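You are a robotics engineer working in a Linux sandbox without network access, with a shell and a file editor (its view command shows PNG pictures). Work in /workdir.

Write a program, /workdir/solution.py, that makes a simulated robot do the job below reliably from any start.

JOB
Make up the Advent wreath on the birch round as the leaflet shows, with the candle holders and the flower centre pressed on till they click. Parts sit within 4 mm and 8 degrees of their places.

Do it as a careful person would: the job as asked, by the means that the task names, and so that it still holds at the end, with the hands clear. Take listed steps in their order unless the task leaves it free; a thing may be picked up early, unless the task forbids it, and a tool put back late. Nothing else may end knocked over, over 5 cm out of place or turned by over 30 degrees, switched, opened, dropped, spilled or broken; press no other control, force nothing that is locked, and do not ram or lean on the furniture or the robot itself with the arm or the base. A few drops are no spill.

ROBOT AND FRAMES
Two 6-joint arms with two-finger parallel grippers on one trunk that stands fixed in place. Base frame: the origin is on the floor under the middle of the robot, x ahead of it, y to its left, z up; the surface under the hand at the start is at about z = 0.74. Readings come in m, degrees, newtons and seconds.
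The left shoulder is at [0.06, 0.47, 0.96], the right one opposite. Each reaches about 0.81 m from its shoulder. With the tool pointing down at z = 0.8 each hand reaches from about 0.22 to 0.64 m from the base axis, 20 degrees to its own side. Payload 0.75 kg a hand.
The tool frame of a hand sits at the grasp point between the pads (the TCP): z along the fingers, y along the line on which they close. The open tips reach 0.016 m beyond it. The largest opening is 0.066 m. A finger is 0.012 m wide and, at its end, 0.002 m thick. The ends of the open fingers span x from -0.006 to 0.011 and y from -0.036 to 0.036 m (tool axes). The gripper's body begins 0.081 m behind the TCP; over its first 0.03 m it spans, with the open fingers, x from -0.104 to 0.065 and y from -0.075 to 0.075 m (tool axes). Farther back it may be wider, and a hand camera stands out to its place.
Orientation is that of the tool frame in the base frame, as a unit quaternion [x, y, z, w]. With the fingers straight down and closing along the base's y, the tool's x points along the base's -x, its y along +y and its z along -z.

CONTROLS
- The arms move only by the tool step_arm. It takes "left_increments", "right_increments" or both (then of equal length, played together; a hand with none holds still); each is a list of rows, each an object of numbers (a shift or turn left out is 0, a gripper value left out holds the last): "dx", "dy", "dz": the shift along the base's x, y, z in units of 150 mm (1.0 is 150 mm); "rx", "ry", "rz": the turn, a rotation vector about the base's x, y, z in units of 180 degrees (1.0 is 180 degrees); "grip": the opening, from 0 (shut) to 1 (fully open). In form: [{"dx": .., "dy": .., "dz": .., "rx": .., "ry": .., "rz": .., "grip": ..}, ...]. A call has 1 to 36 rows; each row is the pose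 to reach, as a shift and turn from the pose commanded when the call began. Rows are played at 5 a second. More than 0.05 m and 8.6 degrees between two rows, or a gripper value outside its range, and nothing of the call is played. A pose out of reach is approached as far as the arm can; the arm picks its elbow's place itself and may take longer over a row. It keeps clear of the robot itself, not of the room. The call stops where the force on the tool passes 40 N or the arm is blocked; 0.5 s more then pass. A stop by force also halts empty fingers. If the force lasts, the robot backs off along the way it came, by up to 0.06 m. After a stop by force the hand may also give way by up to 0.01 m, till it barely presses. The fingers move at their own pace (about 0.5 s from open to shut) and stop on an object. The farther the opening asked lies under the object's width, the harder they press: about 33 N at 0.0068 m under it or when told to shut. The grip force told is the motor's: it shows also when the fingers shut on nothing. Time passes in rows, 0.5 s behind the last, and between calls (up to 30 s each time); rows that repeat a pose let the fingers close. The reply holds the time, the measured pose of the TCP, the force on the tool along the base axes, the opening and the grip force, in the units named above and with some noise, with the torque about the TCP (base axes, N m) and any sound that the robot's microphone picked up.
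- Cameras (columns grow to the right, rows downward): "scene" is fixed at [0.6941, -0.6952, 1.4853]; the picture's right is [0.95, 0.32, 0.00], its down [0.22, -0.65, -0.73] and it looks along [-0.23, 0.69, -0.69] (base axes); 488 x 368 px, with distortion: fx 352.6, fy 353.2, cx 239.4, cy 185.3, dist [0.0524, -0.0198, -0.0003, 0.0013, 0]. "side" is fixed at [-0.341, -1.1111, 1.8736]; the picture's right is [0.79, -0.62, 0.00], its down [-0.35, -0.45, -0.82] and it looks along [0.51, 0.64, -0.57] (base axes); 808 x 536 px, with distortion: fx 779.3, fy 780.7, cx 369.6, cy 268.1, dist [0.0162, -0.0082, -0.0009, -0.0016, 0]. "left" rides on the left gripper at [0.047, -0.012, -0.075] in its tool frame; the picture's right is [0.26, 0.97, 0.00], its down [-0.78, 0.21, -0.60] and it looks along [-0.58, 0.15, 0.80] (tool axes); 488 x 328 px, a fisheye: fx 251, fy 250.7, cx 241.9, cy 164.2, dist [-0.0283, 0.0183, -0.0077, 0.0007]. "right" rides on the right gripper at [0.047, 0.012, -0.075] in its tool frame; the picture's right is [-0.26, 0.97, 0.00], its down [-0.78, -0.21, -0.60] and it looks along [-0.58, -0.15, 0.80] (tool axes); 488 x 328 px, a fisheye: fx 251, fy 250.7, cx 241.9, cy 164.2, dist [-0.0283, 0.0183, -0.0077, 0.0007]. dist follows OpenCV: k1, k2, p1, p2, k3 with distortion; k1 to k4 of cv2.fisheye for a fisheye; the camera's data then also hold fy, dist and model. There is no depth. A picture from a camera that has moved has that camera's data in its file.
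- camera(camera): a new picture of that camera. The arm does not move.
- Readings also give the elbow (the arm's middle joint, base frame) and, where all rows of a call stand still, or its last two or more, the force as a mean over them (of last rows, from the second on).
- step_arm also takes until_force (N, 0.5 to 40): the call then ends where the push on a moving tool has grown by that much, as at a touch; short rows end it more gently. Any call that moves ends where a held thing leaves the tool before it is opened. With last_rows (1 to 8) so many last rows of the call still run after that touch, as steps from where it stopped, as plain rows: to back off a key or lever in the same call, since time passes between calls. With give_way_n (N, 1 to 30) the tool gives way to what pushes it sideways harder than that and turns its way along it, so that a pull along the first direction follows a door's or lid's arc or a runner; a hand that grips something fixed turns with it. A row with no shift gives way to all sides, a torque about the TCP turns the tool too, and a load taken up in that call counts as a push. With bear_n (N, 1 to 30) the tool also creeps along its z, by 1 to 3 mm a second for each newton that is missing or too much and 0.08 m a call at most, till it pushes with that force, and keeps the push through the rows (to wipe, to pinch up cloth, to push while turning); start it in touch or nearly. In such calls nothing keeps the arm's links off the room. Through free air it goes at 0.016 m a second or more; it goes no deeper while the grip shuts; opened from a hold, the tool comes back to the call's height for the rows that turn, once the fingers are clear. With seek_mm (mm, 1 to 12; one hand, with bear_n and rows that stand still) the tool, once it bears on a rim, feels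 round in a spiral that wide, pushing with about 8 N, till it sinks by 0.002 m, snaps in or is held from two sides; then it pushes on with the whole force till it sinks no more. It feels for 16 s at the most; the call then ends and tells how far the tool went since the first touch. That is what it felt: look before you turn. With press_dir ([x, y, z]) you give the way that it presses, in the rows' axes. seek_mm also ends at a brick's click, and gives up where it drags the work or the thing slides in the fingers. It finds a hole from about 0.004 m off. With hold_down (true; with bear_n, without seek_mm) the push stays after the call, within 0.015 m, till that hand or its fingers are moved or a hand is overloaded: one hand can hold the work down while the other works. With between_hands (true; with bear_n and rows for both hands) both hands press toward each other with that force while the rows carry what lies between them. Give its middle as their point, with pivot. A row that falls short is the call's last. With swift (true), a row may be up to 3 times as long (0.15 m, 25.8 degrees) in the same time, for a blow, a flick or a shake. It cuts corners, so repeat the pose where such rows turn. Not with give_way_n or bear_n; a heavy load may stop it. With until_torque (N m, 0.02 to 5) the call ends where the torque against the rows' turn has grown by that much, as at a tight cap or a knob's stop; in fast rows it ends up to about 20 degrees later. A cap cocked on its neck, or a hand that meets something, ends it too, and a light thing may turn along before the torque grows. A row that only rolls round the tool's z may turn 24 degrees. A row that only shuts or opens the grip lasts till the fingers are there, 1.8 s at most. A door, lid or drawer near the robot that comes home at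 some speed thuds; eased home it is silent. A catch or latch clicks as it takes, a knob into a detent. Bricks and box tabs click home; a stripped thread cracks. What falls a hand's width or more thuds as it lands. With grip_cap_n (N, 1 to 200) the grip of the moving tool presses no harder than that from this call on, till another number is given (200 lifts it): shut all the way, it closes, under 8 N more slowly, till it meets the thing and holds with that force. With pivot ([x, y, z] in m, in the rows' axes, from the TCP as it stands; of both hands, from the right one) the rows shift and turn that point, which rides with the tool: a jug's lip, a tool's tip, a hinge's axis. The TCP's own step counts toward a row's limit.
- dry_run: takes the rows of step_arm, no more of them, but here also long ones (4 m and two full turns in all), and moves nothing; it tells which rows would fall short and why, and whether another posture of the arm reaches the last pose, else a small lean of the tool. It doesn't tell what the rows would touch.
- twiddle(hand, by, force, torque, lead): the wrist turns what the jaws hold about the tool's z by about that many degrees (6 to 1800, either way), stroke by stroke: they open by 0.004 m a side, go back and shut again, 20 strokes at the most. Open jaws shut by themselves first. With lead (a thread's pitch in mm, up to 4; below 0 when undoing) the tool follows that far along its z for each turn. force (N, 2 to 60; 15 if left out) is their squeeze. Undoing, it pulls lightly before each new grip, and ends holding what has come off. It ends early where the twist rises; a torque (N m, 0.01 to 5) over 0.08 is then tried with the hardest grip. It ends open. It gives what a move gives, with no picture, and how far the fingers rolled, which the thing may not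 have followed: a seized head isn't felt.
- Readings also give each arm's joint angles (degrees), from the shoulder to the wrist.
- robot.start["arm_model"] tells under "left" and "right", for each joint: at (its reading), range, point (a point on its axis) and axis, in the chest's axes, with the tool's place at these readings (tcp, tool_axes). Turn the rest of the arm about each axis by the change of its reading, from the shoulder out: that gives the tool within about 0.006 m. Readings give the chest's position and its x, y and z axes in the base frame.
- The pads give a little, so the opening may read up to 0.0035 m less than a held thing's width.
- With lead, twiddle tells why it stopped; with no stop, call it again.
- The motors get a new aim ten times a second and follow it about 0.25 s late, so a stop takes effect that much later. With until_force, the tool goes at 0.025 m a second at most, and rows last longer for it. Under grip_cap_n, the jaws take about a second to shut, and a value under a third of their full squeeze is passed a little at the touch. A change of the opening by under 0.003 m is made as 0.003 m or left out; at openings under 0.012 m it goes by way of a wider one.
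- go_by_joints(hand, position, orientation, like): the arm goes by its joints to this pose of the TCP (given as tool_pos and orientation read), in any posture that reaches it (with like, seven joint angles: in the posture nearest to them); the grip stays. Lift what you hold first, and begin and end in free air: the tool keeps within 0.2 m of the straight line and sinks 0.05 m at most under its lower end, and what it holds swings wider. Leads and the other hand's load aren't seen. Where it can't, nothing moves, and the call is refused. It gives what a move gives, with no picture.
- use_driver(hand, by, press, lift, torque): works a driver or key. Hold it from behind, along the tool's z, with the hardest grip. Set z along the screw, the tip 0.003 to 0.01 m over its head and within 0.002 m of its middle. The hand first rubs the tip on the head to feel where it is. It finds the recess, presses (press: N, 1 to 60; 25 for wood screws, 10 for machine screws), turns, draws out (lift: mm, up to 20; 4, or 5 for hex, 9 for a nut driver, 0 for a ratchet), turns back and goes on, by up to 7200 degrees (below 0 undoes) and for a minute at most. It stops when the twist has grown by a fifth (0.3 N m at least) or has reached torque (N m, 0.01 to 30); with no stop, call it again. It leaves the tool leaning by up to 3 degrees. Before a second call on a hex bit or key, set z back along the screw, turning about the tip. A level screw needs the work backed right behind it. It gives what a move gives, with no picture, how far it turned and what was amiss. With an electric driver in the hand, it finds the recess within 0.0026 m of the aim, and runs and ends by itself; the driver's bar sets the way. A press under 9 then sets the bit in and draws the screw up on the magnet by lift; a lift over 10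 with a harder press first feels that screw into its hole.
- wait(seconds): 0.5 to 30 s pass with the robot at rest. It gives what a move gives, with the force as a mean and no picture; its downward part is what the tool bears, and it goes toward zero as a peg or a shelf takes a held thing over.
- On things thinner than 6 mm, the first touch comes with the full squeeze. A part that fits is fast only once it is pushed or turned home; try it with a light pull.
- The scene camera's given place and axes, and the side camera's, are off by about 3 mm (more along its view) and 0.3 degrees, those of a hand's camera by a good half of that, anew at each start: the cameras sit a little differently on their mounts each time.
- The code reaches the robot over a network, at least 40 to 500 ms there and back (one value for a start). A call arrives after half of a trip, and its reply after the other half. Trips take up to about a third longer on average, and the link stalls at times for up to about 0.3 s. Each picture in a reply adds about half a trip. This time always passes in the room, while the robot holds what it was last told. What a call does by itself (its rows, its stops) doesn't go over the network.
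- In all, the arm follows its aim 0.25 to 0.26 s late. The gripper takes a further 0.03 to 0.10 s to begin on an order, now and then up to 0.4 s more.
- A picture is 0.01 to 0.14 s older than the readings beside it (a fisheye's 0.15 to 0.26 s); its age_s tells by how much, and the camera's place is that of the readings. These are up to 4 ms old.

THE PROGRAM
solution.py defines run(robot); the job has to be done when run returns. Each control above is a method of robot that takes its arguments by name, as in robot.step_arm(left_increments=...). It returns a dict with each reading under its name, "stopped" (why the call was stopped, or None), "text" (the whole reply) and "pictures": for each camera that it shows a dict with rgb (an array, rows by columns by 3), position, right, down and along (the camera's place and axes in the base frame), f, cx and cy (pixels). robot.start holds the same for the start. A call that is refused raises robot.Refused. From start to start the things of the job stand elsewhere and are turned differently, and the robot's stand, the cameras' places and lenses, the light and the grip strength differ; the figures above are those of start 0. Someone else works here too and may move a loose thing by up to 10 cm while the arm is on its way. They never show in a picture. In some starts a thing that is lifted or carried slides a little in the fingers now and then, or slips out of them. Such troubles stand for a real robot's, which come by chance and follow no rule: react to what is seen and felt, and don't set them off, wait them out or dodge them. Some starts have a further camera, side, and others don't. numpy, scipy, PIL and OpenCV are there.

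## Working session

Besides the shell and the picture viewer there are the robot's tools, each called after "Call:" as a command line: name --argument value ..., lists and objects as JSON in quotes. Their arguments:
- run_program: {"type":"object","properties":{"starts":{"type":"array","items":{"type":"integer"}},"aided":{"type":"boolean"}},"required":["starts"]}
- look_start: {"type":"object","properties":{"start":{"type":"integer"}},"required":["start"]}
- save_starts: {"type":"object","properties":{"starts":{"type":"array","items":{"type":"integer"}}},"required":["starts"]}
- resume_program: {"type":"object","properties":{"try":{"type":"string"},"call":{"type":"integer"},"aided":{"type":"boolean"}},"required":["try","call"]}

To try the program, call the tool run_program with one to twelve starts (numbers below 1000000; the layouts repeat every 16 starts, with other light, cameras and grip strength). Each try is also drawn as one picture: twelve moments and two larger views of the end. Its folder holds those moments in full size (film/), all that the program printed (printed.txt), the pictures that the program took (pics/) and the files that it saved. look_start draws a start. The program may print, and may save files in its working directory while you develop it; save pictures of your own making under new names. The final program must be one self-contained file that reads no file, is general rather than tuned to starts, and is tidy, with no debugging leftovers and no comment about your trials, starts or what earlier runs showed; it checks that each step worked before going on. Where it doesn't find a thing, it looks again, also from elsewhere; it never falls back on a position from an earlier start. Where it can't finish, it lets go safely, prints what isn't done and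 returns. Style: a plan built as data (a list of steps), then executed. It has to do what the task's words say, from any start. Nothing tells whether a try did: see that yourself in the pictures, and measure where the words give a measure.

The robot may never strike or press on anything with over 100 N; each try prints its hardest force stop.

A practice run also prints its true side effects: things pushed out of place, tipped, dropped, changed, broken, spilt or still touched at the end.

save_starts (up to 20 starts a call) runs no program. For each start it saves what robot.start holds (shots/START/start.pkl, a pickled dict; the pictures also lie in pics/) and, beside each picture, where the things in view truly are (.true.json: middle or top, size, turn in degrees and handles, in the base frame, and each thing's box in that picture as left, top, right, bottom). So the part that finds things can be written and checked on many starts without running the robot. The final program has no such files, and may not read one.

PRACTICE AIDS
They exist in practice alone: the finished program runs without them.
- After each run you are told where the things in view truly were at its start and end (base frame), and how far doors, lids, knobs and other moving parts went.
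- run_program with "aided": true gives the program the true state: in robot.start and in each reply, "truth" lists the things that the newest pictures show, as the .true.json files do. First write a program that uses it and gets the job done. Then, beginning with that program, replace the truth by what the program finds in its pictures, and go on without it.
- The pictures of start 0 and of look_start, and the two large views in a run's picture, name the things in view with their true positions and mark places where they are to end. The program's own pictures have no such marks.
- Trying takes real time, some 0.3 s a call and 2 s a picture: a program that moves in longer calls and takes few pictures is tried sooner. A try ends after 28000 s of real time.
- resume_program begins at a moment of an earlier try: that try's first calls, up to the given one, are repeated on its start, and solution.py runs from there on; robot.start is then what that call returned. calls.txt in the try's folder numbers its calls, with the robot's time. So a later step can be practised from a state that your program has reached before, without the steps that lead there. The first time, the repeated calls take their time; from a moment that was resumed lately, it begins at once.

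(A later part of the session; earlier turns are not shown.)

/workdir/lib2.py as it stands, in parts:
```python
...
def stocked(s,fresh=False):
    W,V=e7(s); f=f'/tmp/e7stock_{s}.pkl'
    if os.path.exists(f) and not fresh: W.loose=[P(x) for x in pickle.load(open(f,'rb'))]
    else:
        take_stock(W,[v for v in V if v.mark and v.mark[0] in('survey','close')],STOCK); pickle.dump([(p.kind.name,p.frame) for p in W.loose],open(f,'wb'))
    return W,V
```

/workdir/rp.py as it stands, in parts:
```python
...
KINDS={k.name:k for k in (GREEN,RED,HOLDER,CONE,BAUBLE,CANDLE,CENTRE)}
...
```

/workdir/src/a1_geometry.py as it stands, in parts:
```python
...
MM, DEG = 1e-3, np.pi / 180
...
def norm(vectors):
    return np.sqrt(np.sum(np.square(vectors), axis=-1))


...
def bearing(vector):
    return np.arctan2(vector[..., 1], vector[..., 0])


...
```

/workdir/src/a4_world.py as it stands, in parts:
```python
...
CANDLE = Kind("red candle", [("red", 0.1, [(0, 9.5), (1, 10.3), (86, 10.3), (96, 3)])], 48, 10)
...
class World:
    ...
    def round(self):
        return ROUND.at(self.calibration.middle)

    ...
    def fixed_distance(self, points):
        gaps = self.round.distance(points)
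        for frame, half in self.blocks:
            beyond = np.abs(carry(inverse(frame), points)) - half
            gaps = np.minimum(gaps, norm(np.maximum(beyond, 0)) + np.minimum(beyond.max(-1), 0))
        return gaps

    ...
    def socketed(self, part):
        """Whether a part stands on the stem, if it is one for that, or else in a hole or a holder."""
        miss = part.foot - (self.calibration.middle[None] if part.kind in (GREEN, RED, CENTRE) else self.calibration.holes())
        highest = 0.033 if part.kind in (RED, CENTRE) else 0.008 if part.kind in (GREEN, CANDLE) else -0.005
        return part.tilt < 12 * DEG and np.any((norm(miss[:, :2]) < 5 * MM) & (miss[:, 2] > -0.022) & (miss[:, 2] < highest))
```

```bash
cd /workdir; cat src/z_plan.py src/dev.py src/e10.py build.sh; cat t72.py
```

```text
# ------------------------------------------------------------------- steps

SCAN = [(0.5, 0.0), (0.5, 0.2), (0.5, -0.2), (0.35, 0.0), (0.62, 0.0)]
# Lean of the hand, its turn aside, the distance, and how low in the picture the round lies.
CALIBRATION_LOOKS = {"left": [(35, 0, 0.3, 17), (35, -60, 0.3, 17), (5, -30, 0.3, 32), (20, 0, 0.25, 17), (5, 30, 0.3, 32),
                              (20, 60, 0.26, 17), (35, 60, 0.3, 17)],
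                     "right": [(35, 0, 0.3, 17), (35, -30, 0.3, 17), (20, -30, 0.3, 17), (20, -30, 0.3, 32), (20, 30, 0.3, 32),
                               (35, 30, 0.3, 17)]}
WORKING_PULL, WORKING_SIDE = 0.08, 0.07


def sight_round(arm, middle, lean, aside, distance, below):
    """The round's place and a sighting of its holes from one pose; None if it isn't seen."""
    tool = raised(arm, looking(arm, middle, bearing(middle - arm.shoulder) + aside * DEG, lean * DEG, distance, below * DEG), 0)
    if solve(arm.shoulder, tool) is None:
        return None
    arm.glide(arm.joints_for(tool), rest=1)
    view = arm.look()
    found = find_round(view)
    return found and (found[0], (view, *found[1:]))


def glimpse_round(world):
    """The rough middle of the round."""
    for x, y in SCAN:
        for arm in world.arms:
            found = sight_round(arm, np.array([x, y, ROUND_TOP]), 30, 0, 0.34, 17)
            arm.glide(arm.joints_for(arm.home))
            if found:
                return np.r_[found[0][:2], ROUND_TOP]
    raise Trouble("the round is nowhere to be seen")


def calibrate(world):
    """Learn the errors of both arms, and the place of the round and of the mat, from the holes."""
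    calibration, found = world.calibration, []
    for arm in world.arms:
        arm.jump(arm.joints_for(arm.home))
    middle = glimpse_round(world)
    debug('glimpse', middle / MM)
    for arm in world.arms:
        own = []
        for shift in (0, 0.04, -0.04):
            if len(own) < 4:
                own += filter(None, (sight_round(arm, middle + [0, shift, 0], *look) for look in CALIBRATION_LOOKS[arm.side]))
        arm.glide(arm.joints_for(arm.home))
        if len(own) < 3:
            raise Trouble(f"the {arm.side} camera doesn't find the round")
        found += own
    spots, sightings = zip(*found)
    calibration.spot[:] = np.median(spots, axis=0)
    if not calibration.learn(sightings):
        raise Trouble("the views of the round don't agree")
    calibration.mat[:] = calibration.spot
    for arm in world.arms:
        ring = carry(world.mat, lathe(np.array([[MAT_TOP, 0.15]]), 36))[None]
        shades = np.vstack([sample(view.smooth, view.place().project(ring))[0] for view, _, _ in sightings if view.arm is arm])
        arm.white = np.log(np.median(shades[(shades[:, 1] > 70) & (shades[:, 2] > 0.82 * shades[:, 1])], axis=0) + 6)
    debug('calibrated', [len(s[2]) for s in sightings], calibration.miss, calibration.spot / [MM, MM, DEG])


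def survey(world):
    """Look over the table and note the parts."""
    views = list(tour(world, world.mat, SURVEY))
    world.calibration.learn([world.calibration.sighting(view, range(12, 24), 3 * MM) for view in views])
    take_stock(world, [view.place() for view in views], STOCK)
    debug('stock', *world.loose)
    search(world, STOCK, views)


def draw_near(world):
    """Slide the round by its stem to where both hands reach all of it."""
    arm, calibration, grip = world.arms[0], world.calibration, 0.026 * UP
    goal = carry(world.mat, [-WORKING_PULL, np.clip(WORKING_SIDE - calibration.mat[1], -0.028, 0.028), ROUND_TOP]) + grip
    for _ in range(3):
        middle = calibration.middle
        tool = pose(middle + grip, attitude(bearing(middle - arm.shoulder), 35 * DEG)) @ pose(-0.008 * UP)
        follow_round(world, [approach(world, Grasp(0, arm, 0, tool, 0.024))], 0.01)
        stem = carry(inverse(close_in(arm, shifted(tool, calibration.middle - middle))), calibration.middle + grip) * [1, 0, 1]
        if arm.width > 3 * MM:
            for _ in range(12):
                left = -arm.offset(stem, goal)
                if norm(left[:2]) < 4 * MM:
                    break
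                arm.shift(left * min(1, 0.03 / norm(left)), rows=5, rest=1)
            arm.relax()
            calibration.spot[:2] = carry(arm.tool, stem)[:2]
        let_go(arm, 0.03)
        view = look_at(world, arm, calibration.middle, 0, 55 * DEG, 0.25)
        if view and follow_round(world, [view], 0.01) and norm(calibration.middle + grip - goal) < 0.012:
            return
    raise Trouble("the round doesn't come along")


def fill_next(world, places):
    """Bring a part to the first of these places that one can be brought to, or else turn one more handily."""
    kind = places[0].kind
    if not any(part.kind is kind for part in world.loose) or any(part.kind is kind for part in world.vanished[-1:]):
        search(world, [kind])
    parts = [part for part in world.loose if part.kind is kind]
    if not parts:
        raise Trouble(f"no {kind.name} is to be found")
    astray = [part for part in parts if norm(part.middle - world.calibration.middle) < ROUND.radius]
    moves = {part: direct_moves(world, part, places) for part in astray or parts}
    options = [(rank, moves[part][place][0], part) for part in moves for rank, place in enumerate(places) if place in moves[part]]
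    part = inspect(world, min(options, key=lambda option: option[:2])[2] if options else next(iter(moves)))
    moves = direct_moves(world, part, places)
    place = next((place for place in places if place in moves), None)
    if place is None:
        return turn_about(world, part)
    cost, grasp = moves[place]
    debug('MOVE', kind.name, place.hole, grasp.arm.side, grasp.lean / DEG, cost, place=place)
    pick_up(world, part, grasp)
    return set_in(world, grasp.arm, place)


def mount(world, *places):
    """Fill these places with parts of their kind."""
    last = None
    for _ in range(3 * len(places) + 6):
        try:
            fill_next(world, [place for place in places if place not in world.filled])
        except Trouble as trouble:
            debug('TROUBLE', trouble)
            last = trouble
            recover(world)
        if all(place in world.filled for place in places):
            return
    raise last or Trouble(f"no grip takes a {places[0].kind.name} to its place")


def push_back(world):
    """Push the round by its rim to where it stood."""
    arm, calibration = world.arms[0], world.calibration
    way = (calibration.mat - calibration.spot) * [1, 1, 0]
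    rim = calibration.middle - unit(way) * (ROUND.radius + 0.012) - 0.014 * UP
    tool = pose(rim, attitude(bearing(way), 30 * DEG)) @ pose(-0.016 * UP)
    travel(world, arm, shifted(tool, 0.04 * way_back(tool)), opening=0.05)
    arm.line(tool, pace=0.008)
    arm.line(shifted(tool, way + 0.012 * unit(way)), pace=0.005, rest=1)
    arm.line(shifted(arm.tool, -0.02 * unit(way)), pace=0.008)
    calibration.spot[:2] = calibration.mat[:2]


PLAN = [("calibrate the arms", calibrate),
        ("find the parts", survey),
        ("draw the round within reach", draw_near),
        ("green whorl on the stem", mount, Place(GREEN, None, ROUND_TOP, STEM_TOP)),
        ("red whorl on the stem", mount, Place(RED, None, ROUND_TOP + 0.012, STEM_TOP, spin=-90 * DEG)),
        ("flower centre pressed on", mount, Place(CENTRE, None, ROUND_TOP + 0.024, STEM_TOP, clicks=True)),
        ("candle holders pressed in", mount, *(Place(HOLDER, hole, HOLDER_FOOT, ROUND_TOP, clicks=True) for hole in (9, 0, 6, 3))),
        ("pine cones in", mount, *(Place(CONE, hole, ROUND_TOP - HOLE_DEPTH, ROUND_TOP) for hole in (10, 7, 1, 4))),
        ("baubles in", mount, *(Place(BAUBLE, hole, ROUND_TOP - HOLE_DEPTH, ROUND_TOP) for hole in (8, 11, 2, 5))),
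        ("candles in", mount, *(Place(CANDLE, hole, HOLDER_FOOT + 0.018, HOLDER_FOOT + 0.037) for hole in (0, 9, 3, 6))),
        ("push the round back", push_back)]


def run(robot):
    world = World([Arm(robot, "left"), Arm(robot, "right")])
    for done, (name, action, *details) in enumerate(PLAN):
        try:
            action(world, *details)
        except Trouble as trouble:
            print(f"Stopped: {trouble}. Not done: " + "; ".join(step[0] for step in PLAN[done:]))
            recover(world)
            break
    for arm in world.arms:
        with suppress(Trouble):
            park(world, arm)


import pickle, time, traceback
np.set_printoptions(precision=1, suppress=True, linewidth=220)
REC = None
class Rec:
    """dev recorder"""
    def __init__(s, robot):
        s._r=robot; s.start=robot.start; s.Refused=robot.Refused; s.log=[]; s.n=0; s.t=0; s.world=None; s.f=open('debug.txt','w')
    def __getattr__(s, name):
        f=getattr(s._r,name)
        def g(**kw):
            o=f(**kw); s.n+=1; s.t=o.get('time',s.t)
            e={k:v for k,v in o.items()}; e['n']=s.n
            if name=='camera':
                e['pictures']={c:{**p,'rgb':cv2.imencode('.jpg',p['rgb'],[1,97,cv2.IMWRITE_JPEG_SAMPLING_FACTOR,cv2.IMWRITE_JPEG_SAMPLING_FACTOR_444])[1]} for c,p in o['pictures'].items()}
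                w=s.world; e['q']={a.side:a.q for a in w.arms}; e['world']=dict(state=w.calibration.state.copy(),loose=[(p.kind.name,p.frame) for p in w.loose],filled=[(p.kind.name,p.part.frame) for p in w.filled],
                    arms={a.side:(a.mount,a.white,a.width,a.load and (a.load.kind.name,a.load.frame)) for a in w.arms})
            s.log.append((name,kw,e))
            ex=[l for l in o['text'].split('\n') if not l.startswith(('left_','right_','chest','time','taken','truth')) and 'joints allow' not in l and 'stops so far' not in l]
            if ex or o['stopped']: debug('   #',o['stopped'],[l[:260] for l in ex])
            return o
        return g
def show(x):
    if isinstance(x,Part): return '<%s foot %s tilt %.0f az %.0f>'%(x.kind.name,x.foot/MM,x.tilt/DEG,bearing(x.axis if not x.kind.leaves else x.frame[:3,0])/DEG)
    if isinstance(x,(float,np.floating)): return '%.2f'%x
    if isinstance(x,tuple): return '('+' '.join(map(show,x))+')'
    return str(x)
def debug(*a,**k):
    if REC is None: print(*map(show,a)); return
    line='%d|%.0f '%(REC.n,REC.t)+' '.join(map(show,a)); REC.f.write(line+'\n'); REC.f.flush()
    REC.log.append(('mark',a[0],dict(n=REC.n,state=REC.world.calibration.state.copy(),parts=[(x.kind.name,x.frame) for x in a if isinstance(x,Part)])))
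    if a[0] in('TROUBLE',): print(line)
_World=World
class World(_World):
    def __init__(s,arms):
        super().__init__(arms)
        if REC: REC.world=s
_run=run
def run(robot):
    global REC
    REC=Rec(robot); t0=time.process_time()
    try: (globals().get('main') or _run)(REC)
    except Exception: debug('TROUBLE',traceback.format_exc())
    finally: pickle.dump(REC.log,open('log.pkl','wb')); print('cpu %.0f s, filled %d'%(time.process_time()-t0,len(REC.world.filled)))
def main(robot):
    import re
    w=World([Arm(robot,'left'),Arm(robot,'right')]); out=[]
    for arm in w.arms: arm.jump(arm.joints_for(arm.home))
    def test(arm,tool):
        o=forward(arm.shoulder,arm.aim); sh,sp=(tool-o)[:3,3]/.15,turn_of(tool[:3,:3]@o[:3,:3].T)/np.pi
        r=robot._r.dry_run(**{arm.side+'_increments':[dict(zip(("dx","dy","dz","rx","ry","rz"),np.r_[sh,sp].tolist()))]}); return r['text']
    arm=w.arms[0]; first=True
    for wy in (0.15,-0.03,0.3,0.7):
      for lean,roll in ((30,0),(60,0),(40,180),(60,120)):
        line='wy %.2f lean %d roll %d: '%(wy,lean,roll)
        for wz in (0.84,0.88,0.92,0.96,0.99):
            if wz-.2*np.cos(lean*DEG)<.72: continue
            lo,hi=0.10,0.36
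            for k in range(5):
                x=(lo+hi)/2; Rm=attitude(-20*DEG if wy<.5 else 20*DEG,lean*DEG)@rot_z(roll*DEG*.9); t=test(arm,pose(np.array([x,wy,wz])+.1997*Rm[:,2],Rm))
                if first or (k==0 and wz==.92 and wy==.15): out.append(t[:300]); first=False
                if 'body' in t: lo=x
                else: hi=x
            line+=' z%.2f x>%.3f'%(wz,hi)
        print(line)
    print(*out,sep='\n')
#!/bin/bash
# build.sh dev [eN] : everything + recorder (+ experiment) ; build.sh : final (debug lines stripped)
cd /workdir
if [ -n "$1" ]; then cat src/a*.py src/z*.py src/dev.py ${2:+src/$2.py} > solution.py; else cat src/a*.py src/z*.py | grep -v '^ *debug(' > solution.py; fi
python -m py_compile solution.py && wc -l solution.py
"""plan all layouts offline"""
from lib2 import *
import time
for s in map(int,sys.argv[1].split(',')):
    W,V=stocked(s); C=W.calibration; C.spot[:2]=carry(W.mat,[-WORKING_PULL,np.clip(WORKING_SIDE-C.mat[1],-.028,.028),0])[:2]; out=[]; t0=time.process_time()
    for name,act,*places in PLAN:
        if act is not mount: continue
        places=list(places); txt=[]
        while places:
            parts=[p for p in W.loose if p.kind is places[0].kind]
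            if not parts: txt.append('none'); W.filled.append(places.pop(0)); continue
            moves={p:direct_moves(W,p,places) for p in parts}; opt=[(r,moves[p][pl][0],p,pl) for p in moves for r,pl in enumerate(places) if pl in moves[p]]
            if opt:
                r,c,p,pl=min(opt,key=lambda o:o[:2]); g=moves[p][pl][1]; txt.append('%s%s%.0f:%.0f'%('' if pl.hole is None else pl.hole,g.arm.side[0],g.lean/DEG,c)+('(t%.0f)'%(p.tilt/DEG) if c>6 else ''))
            else:
                p,pl=parts[0],places[0]; G=[g for a in W.arms for g in grasps(W,a,p,ALL_LEANS)]; txt.append('TURN(%s t%.0f %s)'%((p.middle[:2]/MM).round(),p.tilt/DEG,'%d..%d'%(min(g.lean for g in G)/DEG,max(g.lean for g in G)/DEG) if G else 'NOGRIP'))
            W.loose.remove(p); W.filled.append(pl); places.remove(pl)
        out.append(' '.join(txt))
    print(s,' | '.join(out),'t%.0f'%(time.process_time()-t0),flush=True)
```

```bash
cd /workdir; cat lib2.py ed.py dl2.py; cat t67.py
```

```text
"""e7 data with the current classes"""
from rp import *
import os
E7={0:'008',2:'008',**{k:'009' for k in (1,3,4,5,6,7,8)},**{k:'010' for k in range(9,16)}}
def e7(s):
    L=pickle.load(open(f'/workdir/runs/{E7[s]}_start{s}/log.pkl','rb')); st=pickle.load(open(f'/workdir/shots/{s}/start.pkl','rb'))
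    class Rb: start=st
    W=World([Arm(Rb,'left'),Arm(Rb,'right')]); V=[]; mk=None; T=None
    for n,k,e in L:
        if n=='mark':
            mk=(k,e)
            if k=='truth': T=e['T']
        elif n=='camera':
            if k['camera'] in('left','right'):
                a=W.arms[k['camera']=='right']; p=dict(e['pictures'][a.side]); p['rgb']=cv2.imdecode(p['rgb'],1); v=View(p,a); v.mark=mk; v.truth=e.get('truth'); V.append(v)
        elif 'left_tool_pos' in e:
            for a in W.arms: a.read(e)
    C=W.calibration; f=f'/tmp/e7cal_{s}.pkl'
    if os.path.exists(f): C.state[:],W.arms[0].white,W.arms[1].white=pickle.load(open(f,'rb'))
    else:
        F=[(v,f_) for v in V if v.mark is None for f_ in [find_round(v)] if f_]; C.spot[:]=np.median([x[0] for v,x in F],0); S=[(v,*x[1:]) for v,x in F]; C.learn(S); C.mat[:]=C.spot
        for a in W.arms:
            ring=carry(W.mat,lathe(np.array([[MAT_TOP,.15]]),36))[None]; sh=np.vstack([sample(v.smooth,v.place().project(ring))[0] for v,_,_ in S if v.arm is a]); a.white=np.log(np.median(sh[(sh[:,1]>70)&(sh[:,2]>.82*sh[:,1])],axis=0)+6)
        C.learn([C.sighting(v.place(),range(12,24),3*MM) for v in V if v.mark and v.mark[0]=='survey'])
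        pickle.dump((C.state.copy(),W.arms[0].white,W.arms[1].white),open(f,'wb'))
    for v in V: v.place()
    W.T=T; return W,V
def still(v,t): return any(u['name']==t['name'] and norm(np.array(u['centre'])-t['centre'])<.003 for u in v.truth)
def pairs(V):
    S=[v for v in V if v.mark and v.mark[0]=='close']
    return [(a.mark[1]['t'],[a,b]) for a,b in zip(S[::2],S[1::2]) if still(a,a.mark[1]['t']) and still(b,a.mark[1]['t'])]
def stocked(s,fresh=False):
    W,V=e7(s); f=f'/tmp/e7stock_{s}.pkl'
    if os.path.exists(f) and not fresh: W.loose=[P(x) for x in pickle.load(open(f,'rb'))]
    else:
        take_stock(W,[v for v in V if v.mark and v.mark[0] in('survey','close')],STOCK); pickle.dump([(p.kind.name,p.frame) for p in W.loose],open(f,'wb'))
    return W,V
import glob
def path(f): return '/workdir/'+f if '.' in f else glob.glob(f'/workdir/src/{f}*.py')[0]
def sub(f,a,b,c=1):
    f=path(f); s=open(f).read(); assert a in s,(f,a); open(f,'w').write(s.replace(a,b,c))
def cut(f,a,b,new=''):
    f=path(f); s=open(f).read(); i=s.index(a); j=s.index(b,i+1) if b else len(s); open(f,'w').write(s[:i]+new+s[j:])
import sys,glob,re
d=glob.glob(f'/workdir/runs/*{sys.argv[1]}')[-1]; a,b=map(int,sys.argv[2].split('-')) if len(sys.argv)>2 else (0,99999); keep=sys.argv[3].split(',') if len(sys.argv)>3 else 'MOVE,TURN,TROUBLE,placed,blocked,#,search,laid'.split(',')
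out='';lasth=''
for l in open(d+'/debug.txt'):
    m=re.match(r'(\d+)\|(\d+) (.*)',l)
    if not m or not a<=int(m[1])<=b: continue
    t=m[3].strip()
    if not any(t.startswith(s) for s in keep): continue
    t=re.sub(r'\[\s+','[',re.sub(r'\s+',' ',t)); t=re.sub(r'<[a-z ]+ foot ','<',t).replace(' ]',']').replace('np.float32','')
    if t.startswith('in hand'):
        k=re.match(r'in hand \[.*?\] (\S+) <.*tilt (\d+).*off (.*)',t); out+=' %s:%s t%s'%(m[1],k[3],k[2])
    elif t.startswith(('peck','hover','lower')): out+=' '+t[0]+re.search(r'\[.*?\]',t)[0]
    elif t.startswith('#'):
        t=re.sub(r'out of reach, approached as far as the arm can: row \d+ \(row \d+: ','OOR ',t).replace('# None ','#'); k=re.sub(r'[\d.]+','',t)[:40]
        if 'snap' in t: out+=' SNAP@'+m[1]
        elif k==lasth: out+='+'
        else: out+=' '+m[1]+t[:110]
        lasth=k
    elif t.startswith('blocked'): out+=' blocked@'+m[1]
    else: out+='\n'+m[1]+' '+t[:170]; lasth=''
print(out)
from lib2 import *
for s in map(int,sys.argv[1].split(',')):
    W,V=stocked(s,True); out=[]
    for t in W.T:
        k=KINDS[t['name']]; c=[p for p in W.loose if p.kind is k]; p=min(c,key=lambda p:norm(p.middle-t['centre'])) if c else None
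        if p is None or norm((p.middle-t['centre'])[:2])>.018: out.append('MISS %s %s t%.0f'%(k.name,np.round(np.array(t['centre'])*1000),t['tilt']))
        elif abs(p.tilt/DEG-t['tilt'])>12: out.append('tilt %s %s t%.0f got %.0f'%(k.name,np.round(np.array(t['centre'])*1000),t['tilt'],p.tilt/DEG))
    print(s,[W.missing(k) for k in STOCK],*out,sep=' | ',flush=True)
```

```bash
cd /workdir; cat > t73.py <<'EOF'
"""awkward parts: stock vs truth, and why no grip"""
from lib2 import *
for s in map(int,sys.argv[1].split(',')):
    W,V=stocked(s); print(s,'mat',(W.calibration.mat/[MM,MM,DEG]).round(1))
    for p in W.loose:
        if W.socketed(p): continue
        if p.kind is CANDLE and p.tilt<.2: continue
        c=[t for t in W.T if KINDS[t['name']] is p.kind and norm(p.middle-t['centre'])<.03]
        print('   ',p.kind.name,(p.middle/MM).round(),'t%.0f az%.0f'%(p.tilt/DEG,bearing(p.axis)/DEG),'gap %.1f'%(W.fixed_distance(p.points).min()/MM),'| truth',*[((np.array(t['centre'])*1000).round(),round(t['tilt'])) for t in c[:1]])
EOF
(python t73.py 0,1,2,3,4,5,6,7 > /tmp/o1 2>&1 & python t73.py 8,9,10,11,12,13,14,15 > /tmp/o2 2>&1; wait); cat /tmp/o1 /tmp/o2; ls -la /tmp/e7stock_0.pkl
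```

```text
0 mat [560.2  82.9   0.3]
    green leaf whorl [ 731. -257.  749.] t10 az5 gap -6.8 | truth (array([ 728., -262.,  753.]), 10)
    red petal whorl [ 481. -301.  751.] t0 az169 gap -1.0 | truth (array([ 475., -303.,  754.]), 0)
    bauble pick [404. 465. 785.] t0 az-158 gap -0.4 | truth (array([406., 462., 775.]), 0)
    bauble pick [695. 424. 785.] t0 az-144 gap -0.4 | truth (array([697., 420., 775.]), 0)
    bauble pick [594. 372. 777.] t41 az-90 gap -0.6 | truth (array([595., 376., 770.]), 41)
    pine cone pick [524. 350. 786.] t67 az85 gap -0.5 | truth (array([525., 340., 779.]), 0)
    pine cone pick [575. 497. 780.] t1 az-119 gap -0.8 | truth (array([577., 494., 775.]), 0)
    pine cone pick [754. 346. 756.] t101 az-53 gap -1.1 | truth (array([752., 346., 759.]), 99)
    candle holder [373. 318. 765.] t1 az-6 gap -0.9 | truth (array([374., 316., 758.]), 0)
    candle holder [369. 229. 766.] t1 az-44 gap -0.6 | truth (array([369., 227., 758.]), 0)
    flower centre [ 599. -243.  755.] t0 az131 gap -0.8 | truth
1 mat [561.6  80.9   0.3]
    green leaf whorl [ 715. -264.  752.] t0 az-104 gap -0.7 | truth (array([ 712., -265.,  754.]), 0)
    red petal whorl [ 479. -214.  751.] t0 az-147 gap -1.1 | truth (array([ 475., -217.,  754.]), 0)
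    bauble pick [606. 367. 786.] t1 az76 gap 0.2 | truth (array([606., 365., 775.]), 0)
    bauble pick [438. 509. 778.] t1 az-13 gap 0.1 | truth (array([439., 508., 767.]), 0)
    bauble pick [659. 478. 786.] t1 az-153 gap 0.4 | truth (array([659., 476., 775.]), 0)
    pine cone pick [707. 333. 781.] t1 az85 gap 0.0 | truth (array([706., 330., 775.]), 0)
    pine cone pick [378. 315. 759.] t76 az123 gap -0.0 | truth (array([381., 310., 758.]), 77)
    pine cone pick [577. 506. 772.] t8 az-92 gap -0.9 | truth (array([577., 504., 767.]), 0)
    pine cone pick [308. 390. 755.] t123 az-19 gap -1.4 | truth (array([303., 391., 760.]), 120)
    candle holder [419. 270. 767.] t49 az164 gap -1.3 | truth (array([423., 267., 762.]), 49)
    candle holder [702. 260. 774.] t3 az-40 gap -0.1 | truth
    flower centre [ 527. -313.  756.] t1 az178 gap -0.5 | truth
2 mat [552.6  27.3  -0.7]
    green leaf whorl [ 626. -327.  748.] t0 az-109 gap -4.1 | truth (array([ 635., -324.,  754.]), 0)
    red petal whorl [ 470. -355.  750.] t0 az102 gap -2.6 | truth (array([ 477., -351.,  754.]), 0)
    bauble pick [499. 317. 777.] t46 az-102 gap -2.1 | truth (array([504., 326., 770.]), 42)
    bauble pick [434. 447. 784.] t1 az23 gap -1.3 | truth (array([436., 448., 775.]), 0)
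    pine cone pick [314. 286. 757.] t79 az-8 gap -1.7 | truth (array([312., 286., 758.]), 77)
    pine cone pick [617. 447. 778.] t3 az-161 gap -1.9 | truth (array([619., 448., 775.]), 0)
    candle holder [361. 229. 766.] t1 az-89 gap -0.3 | truth (array([366., 229., 758.]), 0)
    flower centre [ 701. -193.  752.] t0 az-102 gap -3.8 | truth
3 mat [564.4  84.3   0.8]
    green leaf whorl [ 716. -264.  751.] t0 az149 gap -1.5 | truth (array([ 710., -267.,  754.]), 0)
    red petal whorl [ 482. -212.  752.] t1 az-178 gap -0.3 | truth (array([ 475., -218.,  754.]), 0)
    bauble pick [638. 453. 787.] t1 az-117 gap 1.2 | truth (array([639., 447., 775.]), 0)
    bauble pick [421. 453. 786.] t1 az-158 gap 0.5 | truth (array([421., 450., 775.]), 0)
    bauble pick [705. 455. 787.] t1 az-23 gap 1.3 | truth (array([705., 448., 775.]), 0)
    pine cone pick [365. 275. 771.] t3 az161 gap -1.6 | truth (array([363., 273., 767.]), 0)
    pine cone pick [590. 386. 775.] t29 az118 gap -2.7 | truth (array([590., 375., 769.]), 43)
    pine cone pick [575. 469. 783.] t1 az69 gap 2.0 | truth (array([576., 464., 775.]), 0)
    pine cone pick [330. 380. 756.] t123 az-76 gap -1.2 | truth (array([328., 384., 760.]), 120)
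    candle holder [367. 207. 765.] t1 az-104 gap -0.7 | truth (array([363., 206., 758.]), 0)
    candle holder [466. 237. 766.] t48 az-59 gap -1.3 | truth (array([460., 240., 762.]), 48)
    flower centre [ 546. -291.  758.] t1 az-179 gap 2.0 | truth
4 mat [561.9  82.6   0.2]
    green leaf whorl [ 630. -312.  752.] t0 az166 gap -0.0 | truth (array([ 628., -314.,  754.]), 0)
    red petal whorl [ 478. -213.  752.] t0 az-153 gap -0.9 | truth (array([ 475., -218.,  754.]), 0)
    bauble pick [582. 531. 774.] t35 az96 gap -2.2 | truth (array([583., 520., 767.]), 49)
    bauble pick [475. 498. 786.] t1 az116 gap 0.2 | truth (array([476., 495., 775.]), 0)
    bauble pick [578. 448. 786.] t0 az-168 gap 0.7 | truth (array([578., 445., 775.]), 0)
    bauble pick [402. 325. 786.] t0 az-57 gap -0.0 | truth (array([402., 322., 775.]), 0)
    pine cone pick [716. 476. 782.] t2 az122 gap 0.7 | truth (array([717., 471., 775.]), 0)
    pine cone pick [652. 483. 782.] t1 az107 gap 1.3 | truth (array([652., 479., 775.]), 0)
    pine cone pick [530. 305. 775.] t37 az-93 gap -0.3 | truth (array([530., 307., 770.]), 38)
    candle holder [553. 235. 767.] t50 az-86 gap -1.0 | truth
    flower centre [ 559. -179.  756.] t1 az-136 gap -0.2 | truth
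5 mat [556.   85.7   0.1]
    green leaf whorl [ 663. -281.  752.] t1 az-118 gap -1.2 | truth (array([ 664., -287.,  754.]), 0)
    red petal whorl [ 473. -210.  751.] t0 az-46 gap -0.8 | truth (array([ 475., -218.,  754.]), 0)
    bauble pick [704. 564. 754.] t66 az-172 gap -3.6 | truth (array([719., 560., 753.]), 67)
    bauble pick [412. 417. 785.] t1 az38 gap -0.9 | truth (array([415., 411., 775.]), 0)
    bauble pick [387. 206. 778.] t0 az-116 gap -0.0 | truth (array([390., 201., 767.]), 0)
    pine cone pick [720. 345. 772.] t2 az-150 gap -0.9 | truth (array([724., 339., 767.]), 0)
    pine cone pick [525. 308. 773.] t37 az-92 gap -2.4 | truth (array([528., 307., 770.]), 39)
    pine cone pick [574. 480. 763.] t101 az54 gap -2.6 | truth (array([575., 469., 767.]), 99)
    candle holder [353. 266. 766.] t1 az-39 gap -0.3 | truth (array([356., 261., 758.]), 0)
    flower centre [ 552. -260.  756.] t1 az95 gap 0.1 | truth
6 mat [558.5  31.4   0.1]
    green leaf whorl [ 723. -264.  749.] t12 az-1 gap -8.0 | truth (array([ 724., -266.,  753.]), 12)
    red petal whorl [ 489. -336.  750.] t0 az137 gap -2.1 | truth (array([ 487., -336.,  754.]), 0)
    bauble pick [591. 442. 786.] t0 az118 gap 0.4 | truth (array([594., 440., 775.]), 0)
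    bauble pick [697. 379. 786.] t0 az-178 gap 0.3 | truth (array([699., 377., 775.]), 0)
    pine cone pick [696. 277. 781.] t2 az18 gap 0.0 | truth (array([697., 275., 775.]), 0)
    pine cone pick [357. 184. 772.] t0 az-176 gap -1.1 | truth (array([359., 183., 767.]), 0)
    candle holder [415. 287. 767.] t49 az-178 gap -0.5 | truth (array([423., 286., 762.]), 49)
    flower centre [ 651. -398.  747.] t0 az94 gap -1.2 | truth
7 mat [559.5  76.3  -0.4]
    green leaf whorl [ 681. -267.  750.] t0 az-89 gap -2.6 | truth (array([ 684., -263.,  754.]), 0)
    red petal whorl [ 469. -330.  751.] t0 az74 gap -1.4 | truth (array([ 473., -325.,  754.]), 0)
    bauble pick [534. 465. 786.] t1 az125 gap 0.4 | truth (array([533., 468., 775.]), 0)
    bauble pick [404. 441. 786.] t0 az91 gap 0.6 | truth (array([403., 443., 775.]), 0)
    bauble pick [719. 470. 786.] t0 az34 gap 0.3 | truth (array([717., 474., 775.]), 0)
    pine cone pick [385. 276. 773.] t1 az-152 gap -0.4 | truth (array([385., 279., 767.]), 0)
    pine cone pick [657. 367. 774.] t41 az-96 gap -0.2 | truth (array([657., 375., 769.]), 42)
    pine cone pick [472. 299. 775.] t36 az-95 gap -1.1 | truth (array([472., 306., 770.]), 40)
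    pine cone pick [603. 503. 773.] t3 az-176 gap 0.4 | truth (array([602., 505., 767.]), 0)
    candle holder [367. 344. 765.] t2 az-50 gap -0.9 | truth (array([366., 347., 758.]), 0)
    candle holder [733. 277. 758.] t90 az0 gap -0.5 | truth
    flower centre [ 568. -356.  747.] t98 az-99 gap -1.8 | truth
8 mat [562.1  76.2  -0.2]
    green leaf whorl [ 666. -315.  750.] t0 az-179 gap -2.1 | truth (array([ 666., -312.,  754.]), 0)
    red petal whorl [ 476. -218.  751.] t0 az-92 gap -0.9 | truth (array([ 475., -217.,  754.]), 0)
    bauble pick [398. 399. 778.] t1 az-41 gap 0.6 | truth (array([396., 402., 767.]), 0)
    bauble pick [638. 470. 788.] t0 az5 gap 2.2 | truth (array([636., 473., 775.]), 0)
    bauble pick [718. 371. 787.] t1 az-85 gap 1.8 | truth (array([716., 374., 775.]), 0)
    bauble pick [509. 366. 779.] t37 az-102 gap -0.8 | truth (array([507., 376., 770.]), 41)
    pine cone pick [568. 484. 783.] t1 az-179 gap 2.1 | truth (array([566., 487., 775.]), 0)
    pine cone pick [371. 223. 771.] t1 az97 gap -1.7 | truth (array([368., 225., 767.]), 0)
    candle holder [388. 321. 766.] t3 az-85 gap 0.2 | truth (array([386., 324., 758.]), 0)
    candle holder [523. 304. 768.] t48 az87 gap -0.1 | truth (array([521., 302., 762.]), 48)
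    flower centre [ 511. -304.  755.] t0 az-127 gap -1.2 | truth
9 mat [563.2  83.4   0.6]
    green leaf whorl [ 701. -245.  752.] t0 az-30 gap -0.3 | truth (array([ 696., -249.,  754.]), 0)
    red petal whorl [ 480. -213.  752.] t0 az-141 gap -0.8 | truth (array([ 475., -218.,  754.]), 0)
    bauble pick [476. 481. 786.] t1 az112 gap 0.4 | truth (array([477., 478., 775.]), 0)
    bauble pick [643. 482. 786.] t0 az-171 gap 0.6 | truth (array([644., 477., 775.]), 0)
    bauble pick [586. 372. 786.] t0 az-124 gap -0.1 | truth (array([586., 368., 775.]), 0)
    pine cone pick [371. 319. 772.] t0 az-88 gap -1.2 | truth (array([371., 317., 767.]), 0)
    pine cone pick [572. 467. 781.] t1 az-115 gap 0.2 | truth (array([573., 464., 775.]), 0)
    pine cone pick [713. 443. 767.] t39 az-128 gap -1.7 | truth (array([716., 438., 763.]), 39)
    candle holder [378. 195. 765.] t2 az-86 gap -0.8 | truth (array([376., 193., 758.]), 0)
    flower centre [ 603. -313.  756.] t1 az92 gap 0.0 | truth
10 mat [561.7  78.7  -0.4]
    green leaf whorl [ 669. -317.  751.] t0 az154 gap -1.9 | truth (array([ 669., -315.,  754.]), 0)
    red petal whorl [ 476. -216.  751.] t0 az-159 gap -1.3 | truth (array([ 475., -217.,  754.]), 0)
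    bauble pick [414. 462. 785.] t0 az107 gap -0.5 | truth (array([410., 462., 775.]), 0)
    bauble pick [520. 436. 785.] t1 az69 gap -1.0 | truth (array([516., 437., 775.]), 0)
    bauble pick [696. 376. 785.] t0 az-64 gap -0.7 | truth (array([692., 378., 775.]), 0)
    pine cone pick [380. 310. 755.] t107 az-126 gap -2.0 | truth (array([380., 314., 759.]), 99)
    pine cone pick [651. 595. 757.] t112 az-171 gap 0.7 | truth (array([652., 600., 760.]), 120)
    candle holder [363. 226. 765.] t2 az-52 gap -0.6 | truth (array([360., 226., 758.]), 0)
    flower centre [ 718. -169.  756.] t0 az-133 gap -0.2 | truth
11 mat [562.6  76.9  -0.3]
    green leaf whorl [ 706. -298.  752.] t0 az-70 gap -0.4 | truth (array([ 706., -294.,  754.]), 0)
    red petal whorl [ 476. -217.  751.] t0 az-134 gap -0.9 | truth (array([ 475., -218.,  754.]), 0)
    bauble pick [392. 262. 778.] t0 az-84 gap -0.1 | truth (array([389., 264., 767.]), 0)
    bauble pick [395. 462. 778.] t0 az175 gap 0.0 | truth (array([391., 463., 767.]), 0)
    bauble pick [626. 374. 786.] t0 az-131 gap -0.1 | truth (array([622., 377., 775.]), 0)
    bauble pick [728. 486. 777.] t1 az-174 gap -0.4 | truth (array([723., 490., 767.]), 0)
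    pine cone pick [510. 371. 781.] t1 az-147 gap -0.4 | truth (array([506., 373., 775.]), 0)
    pine cone pick [563. 502. 773.] t2 az-108 gap -0.3 | truth (array([558., 504., 767.]), 0)
    pine cone pick [623. 501. 772.] t3 az-70 gap -1.3 | truth (array([618., 504., 767.]), 0)
    pine cone pick [300. 345. 757.] t100 az-60 gap -0.2 | truth (array([294., 352., 759.]), 99)
    candle holder [361. 196. 766.] t2 az-38 gap -0.3 | truth (array([358., 198., 758.]), 0)
    flower centre [ 537. -328.  754.] t1 az163 gap -1.9 | truth
12 mat [560.8  35.8   0.5]
    green leaf whorl [ 707. -330.  752.] t0 az-109 gap -0.3 | truth (array([ 702., -337.,  754.]), 0)
    red petal whorl [ 479. -260.  752.] t0 az-111 gap -0.5 | truth (array([ 475., -267.,  754.]), 0)
    bauble pick [646. 338. 778.] t41 az90 gap 0.3 | truth (array([649., 325., 770.]), 41)
    bauble pick [520. 325. 786.] t0 az-83 gap 0.1 | truth (array([522., 319., 775.]), 0)
    bauble pick [588. 451. 786.] t1 az131 gap 0.7 | truth (array([592., 444., 775.]), 0)
    bauble pick [386. 369. 777.] t0 az-91 gap -0.2 | truth (array([389., 365., 767.]), 0)
    pine cone pick [701. 306. 782.] t2 az36 gap 0.7 | truth (array([702., 298., 775.]), 0)
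    pine cone pick [513. 413. 782.] t1 az-71 gap 0.6 | truth (array([517., 408., 775.]), 0)
    pine cone pick [354. 248. 772.] t1 az-85 gap -1.1 | truth (array([356., 244., 767.]), 0)
    pine cone pick [663. 461. 773.] t1 az-91 gap -0.1 | truth (array([666., 453., 767.]), 0)
    candle holder [459. 263. 767.] t49 az99 gap -0.8 | truth (array([462., 252., 762.]), 49)
    flower centre [ 572. -402.  748.] t94 az-82 gap -1.1 | truth
13 mat [562.9  29.2   0.1]
    green leaf whorl [ 693. -279.  754.] t0 az16 gap 1.4 | truth (array([ 691., -278.,  754.]), 0)
    red petal whorl [ 478. -266.  753.] t1 az-144 gap 0.6 | truth (array([ 475., -267.,  754.]), 0)
    bauble pick [604. 425. 785.] t1 az-134 gap -0.5 | truth (array([602., 426., 775.]), 0)
    bauble pick [525. 399. 785.] t0 az-155 gap -0.5 | truth (array([522., 400., 775.]), 0)
    bauble pick [450. 407. 785.] t0 az30 gap -0.3 | truth (array([447., 408., 775.]), 0)
    bauble pick [681. 406. 785.] t0 az20 gap -1.0 | truth (array([678., 407., 775.]), 0)
    pine cone pick [510. 323. 780.] t0 az88 gap -0.7 | truth (array([507., 323., 775.]), 0)
    pine cone pick [368. 298. 772.] t1 az-129 gap -0.7 | truth (array([365., 299., 767.]), 0)
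    candle holder [385. 205. 766.] t1 az-45 gap -0.3 | truth (array([382., 207., 758.]), 0)
    candle holder [486. 257. 767.] t49 az89 gap -0.8 | truth (array([483., 252., 762.]), 48)
    flower centre [ 561. -389.  758.] t0 az-24 gap 2.1 | truth
14 mat [561.9  29.3  -0.3]
    green leaf whorl [ 660. -336.  750.] t0 az-113 gap -2.8 | truth (array([ 658., -335.,  754.]), 0)
    red petal whorl [ 488. -320.  750.] t0 az-25 gap -1.8 | truth (array([ 488., -317.,  754.]), 0)
    bauble pick [606. 330. 784.] t0 az-172 gap -1.2 | truth (array([602., 331., 775.]), 0)
    bauble pick [375. 288. 778.] t0 az-179 gap -0.0 | truth (array([372., 288., 767.]), 0)
    bauble pick [399. 436. 777.] t1 az106 gap -0.6 | truth (array([395., 436., 767.]), 0)
    bauble pick [566. 423. 785.] t0 az-167 gap -1.1 | truth (array([562., 424., 775.]), 0)
    pine cone pick [694. 427. 779.] t1 az-16 gap -2.2 | truth (array([689., 429., 775.]), 0)
    pine cone pick [719. 313. 778.] t1 az82 gap -2.7 | truth (array([714., 314., 775.]), 0)
    pine cone pick [529. 256. 780.] t0 az141 gap -0.7 | truth (array([526., 257., 775.]), 0)
    candle holder [388. 166. 766.] t1 az-16 gap 0.0 | truth (array([386., 166., 758.]), 0)
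    candle holder [362. 228. 766.] t1 az18 gap -0.2 | truth (array([359., 228., 758.]), 0)
    flower centre [ 710. -227.  754.] t1 az-134 gap -1.9 | truth
15 mat [569.1  92.4   1.4]
    green leaf whorl [ 671. -311.  749.] t1 az153 gap -4.3 | truth (array([ 654., -323.,  754.]), 0)
    red petal whorl [ 509. -259.  750.] t1 az173 gap -3.3 | truth (array([ 491., -268.,  754.]), 0)
    red candle [687. -86. 790.] t164 az51 gap -5.6 | truth
    bauble pick [461. 517. 778.] t0 az-42 gap 0.3 | truth (array([463., 507., 767.]), 0)
    bauble pick [610. 398. 786.] t1 az-141 gap 0.2 | truth (array([609., 384., 775.]), 0)
    bauble pick [618. 486. 787.] t1 az64 gap 1.2 | truth (array([619., 472., 775.]), 0)
    pine cone pick [454. 311. 774.] t40 az-84 gap -0.7 | truth (array([449., 306., 770.]), 39)
    pine cone pick [680. 478. 782.] t1 az-146 gap 0.5 | truth (array([680., 462., 775.]), 0)
    pine cone pick [555. 519. 772.] t4 az-86 gap -1.0 | truth (array([557., 506., 767.]), 0)
    pine cone pick [383. 321. 772.] t1 az24 gap -1.0 | truth (array([379., 313., 767.]), 0)
    candle holder [415. 254. 774.] t2 az-54 gap -0.4 | truth (array([410., 246., 766.]), 0)
    candle holder [521. 314. 766.] t48 az-91 gap -1.7 | truth (array([518., 309., 762.]), 49)
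    candle holder [617. 320. 767.] t50 az88 gap -1.1 | truth
    candle holder [706. 291. 768.] t46 az0 gap -0.5 | truth
    flower centre [ 590. -140.  756.] t0 az120 gap 0.1 | truth
-rw-r--r-- 1 agent agent 3337 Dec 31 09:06 /tmp/e7stock_0.pkl
```

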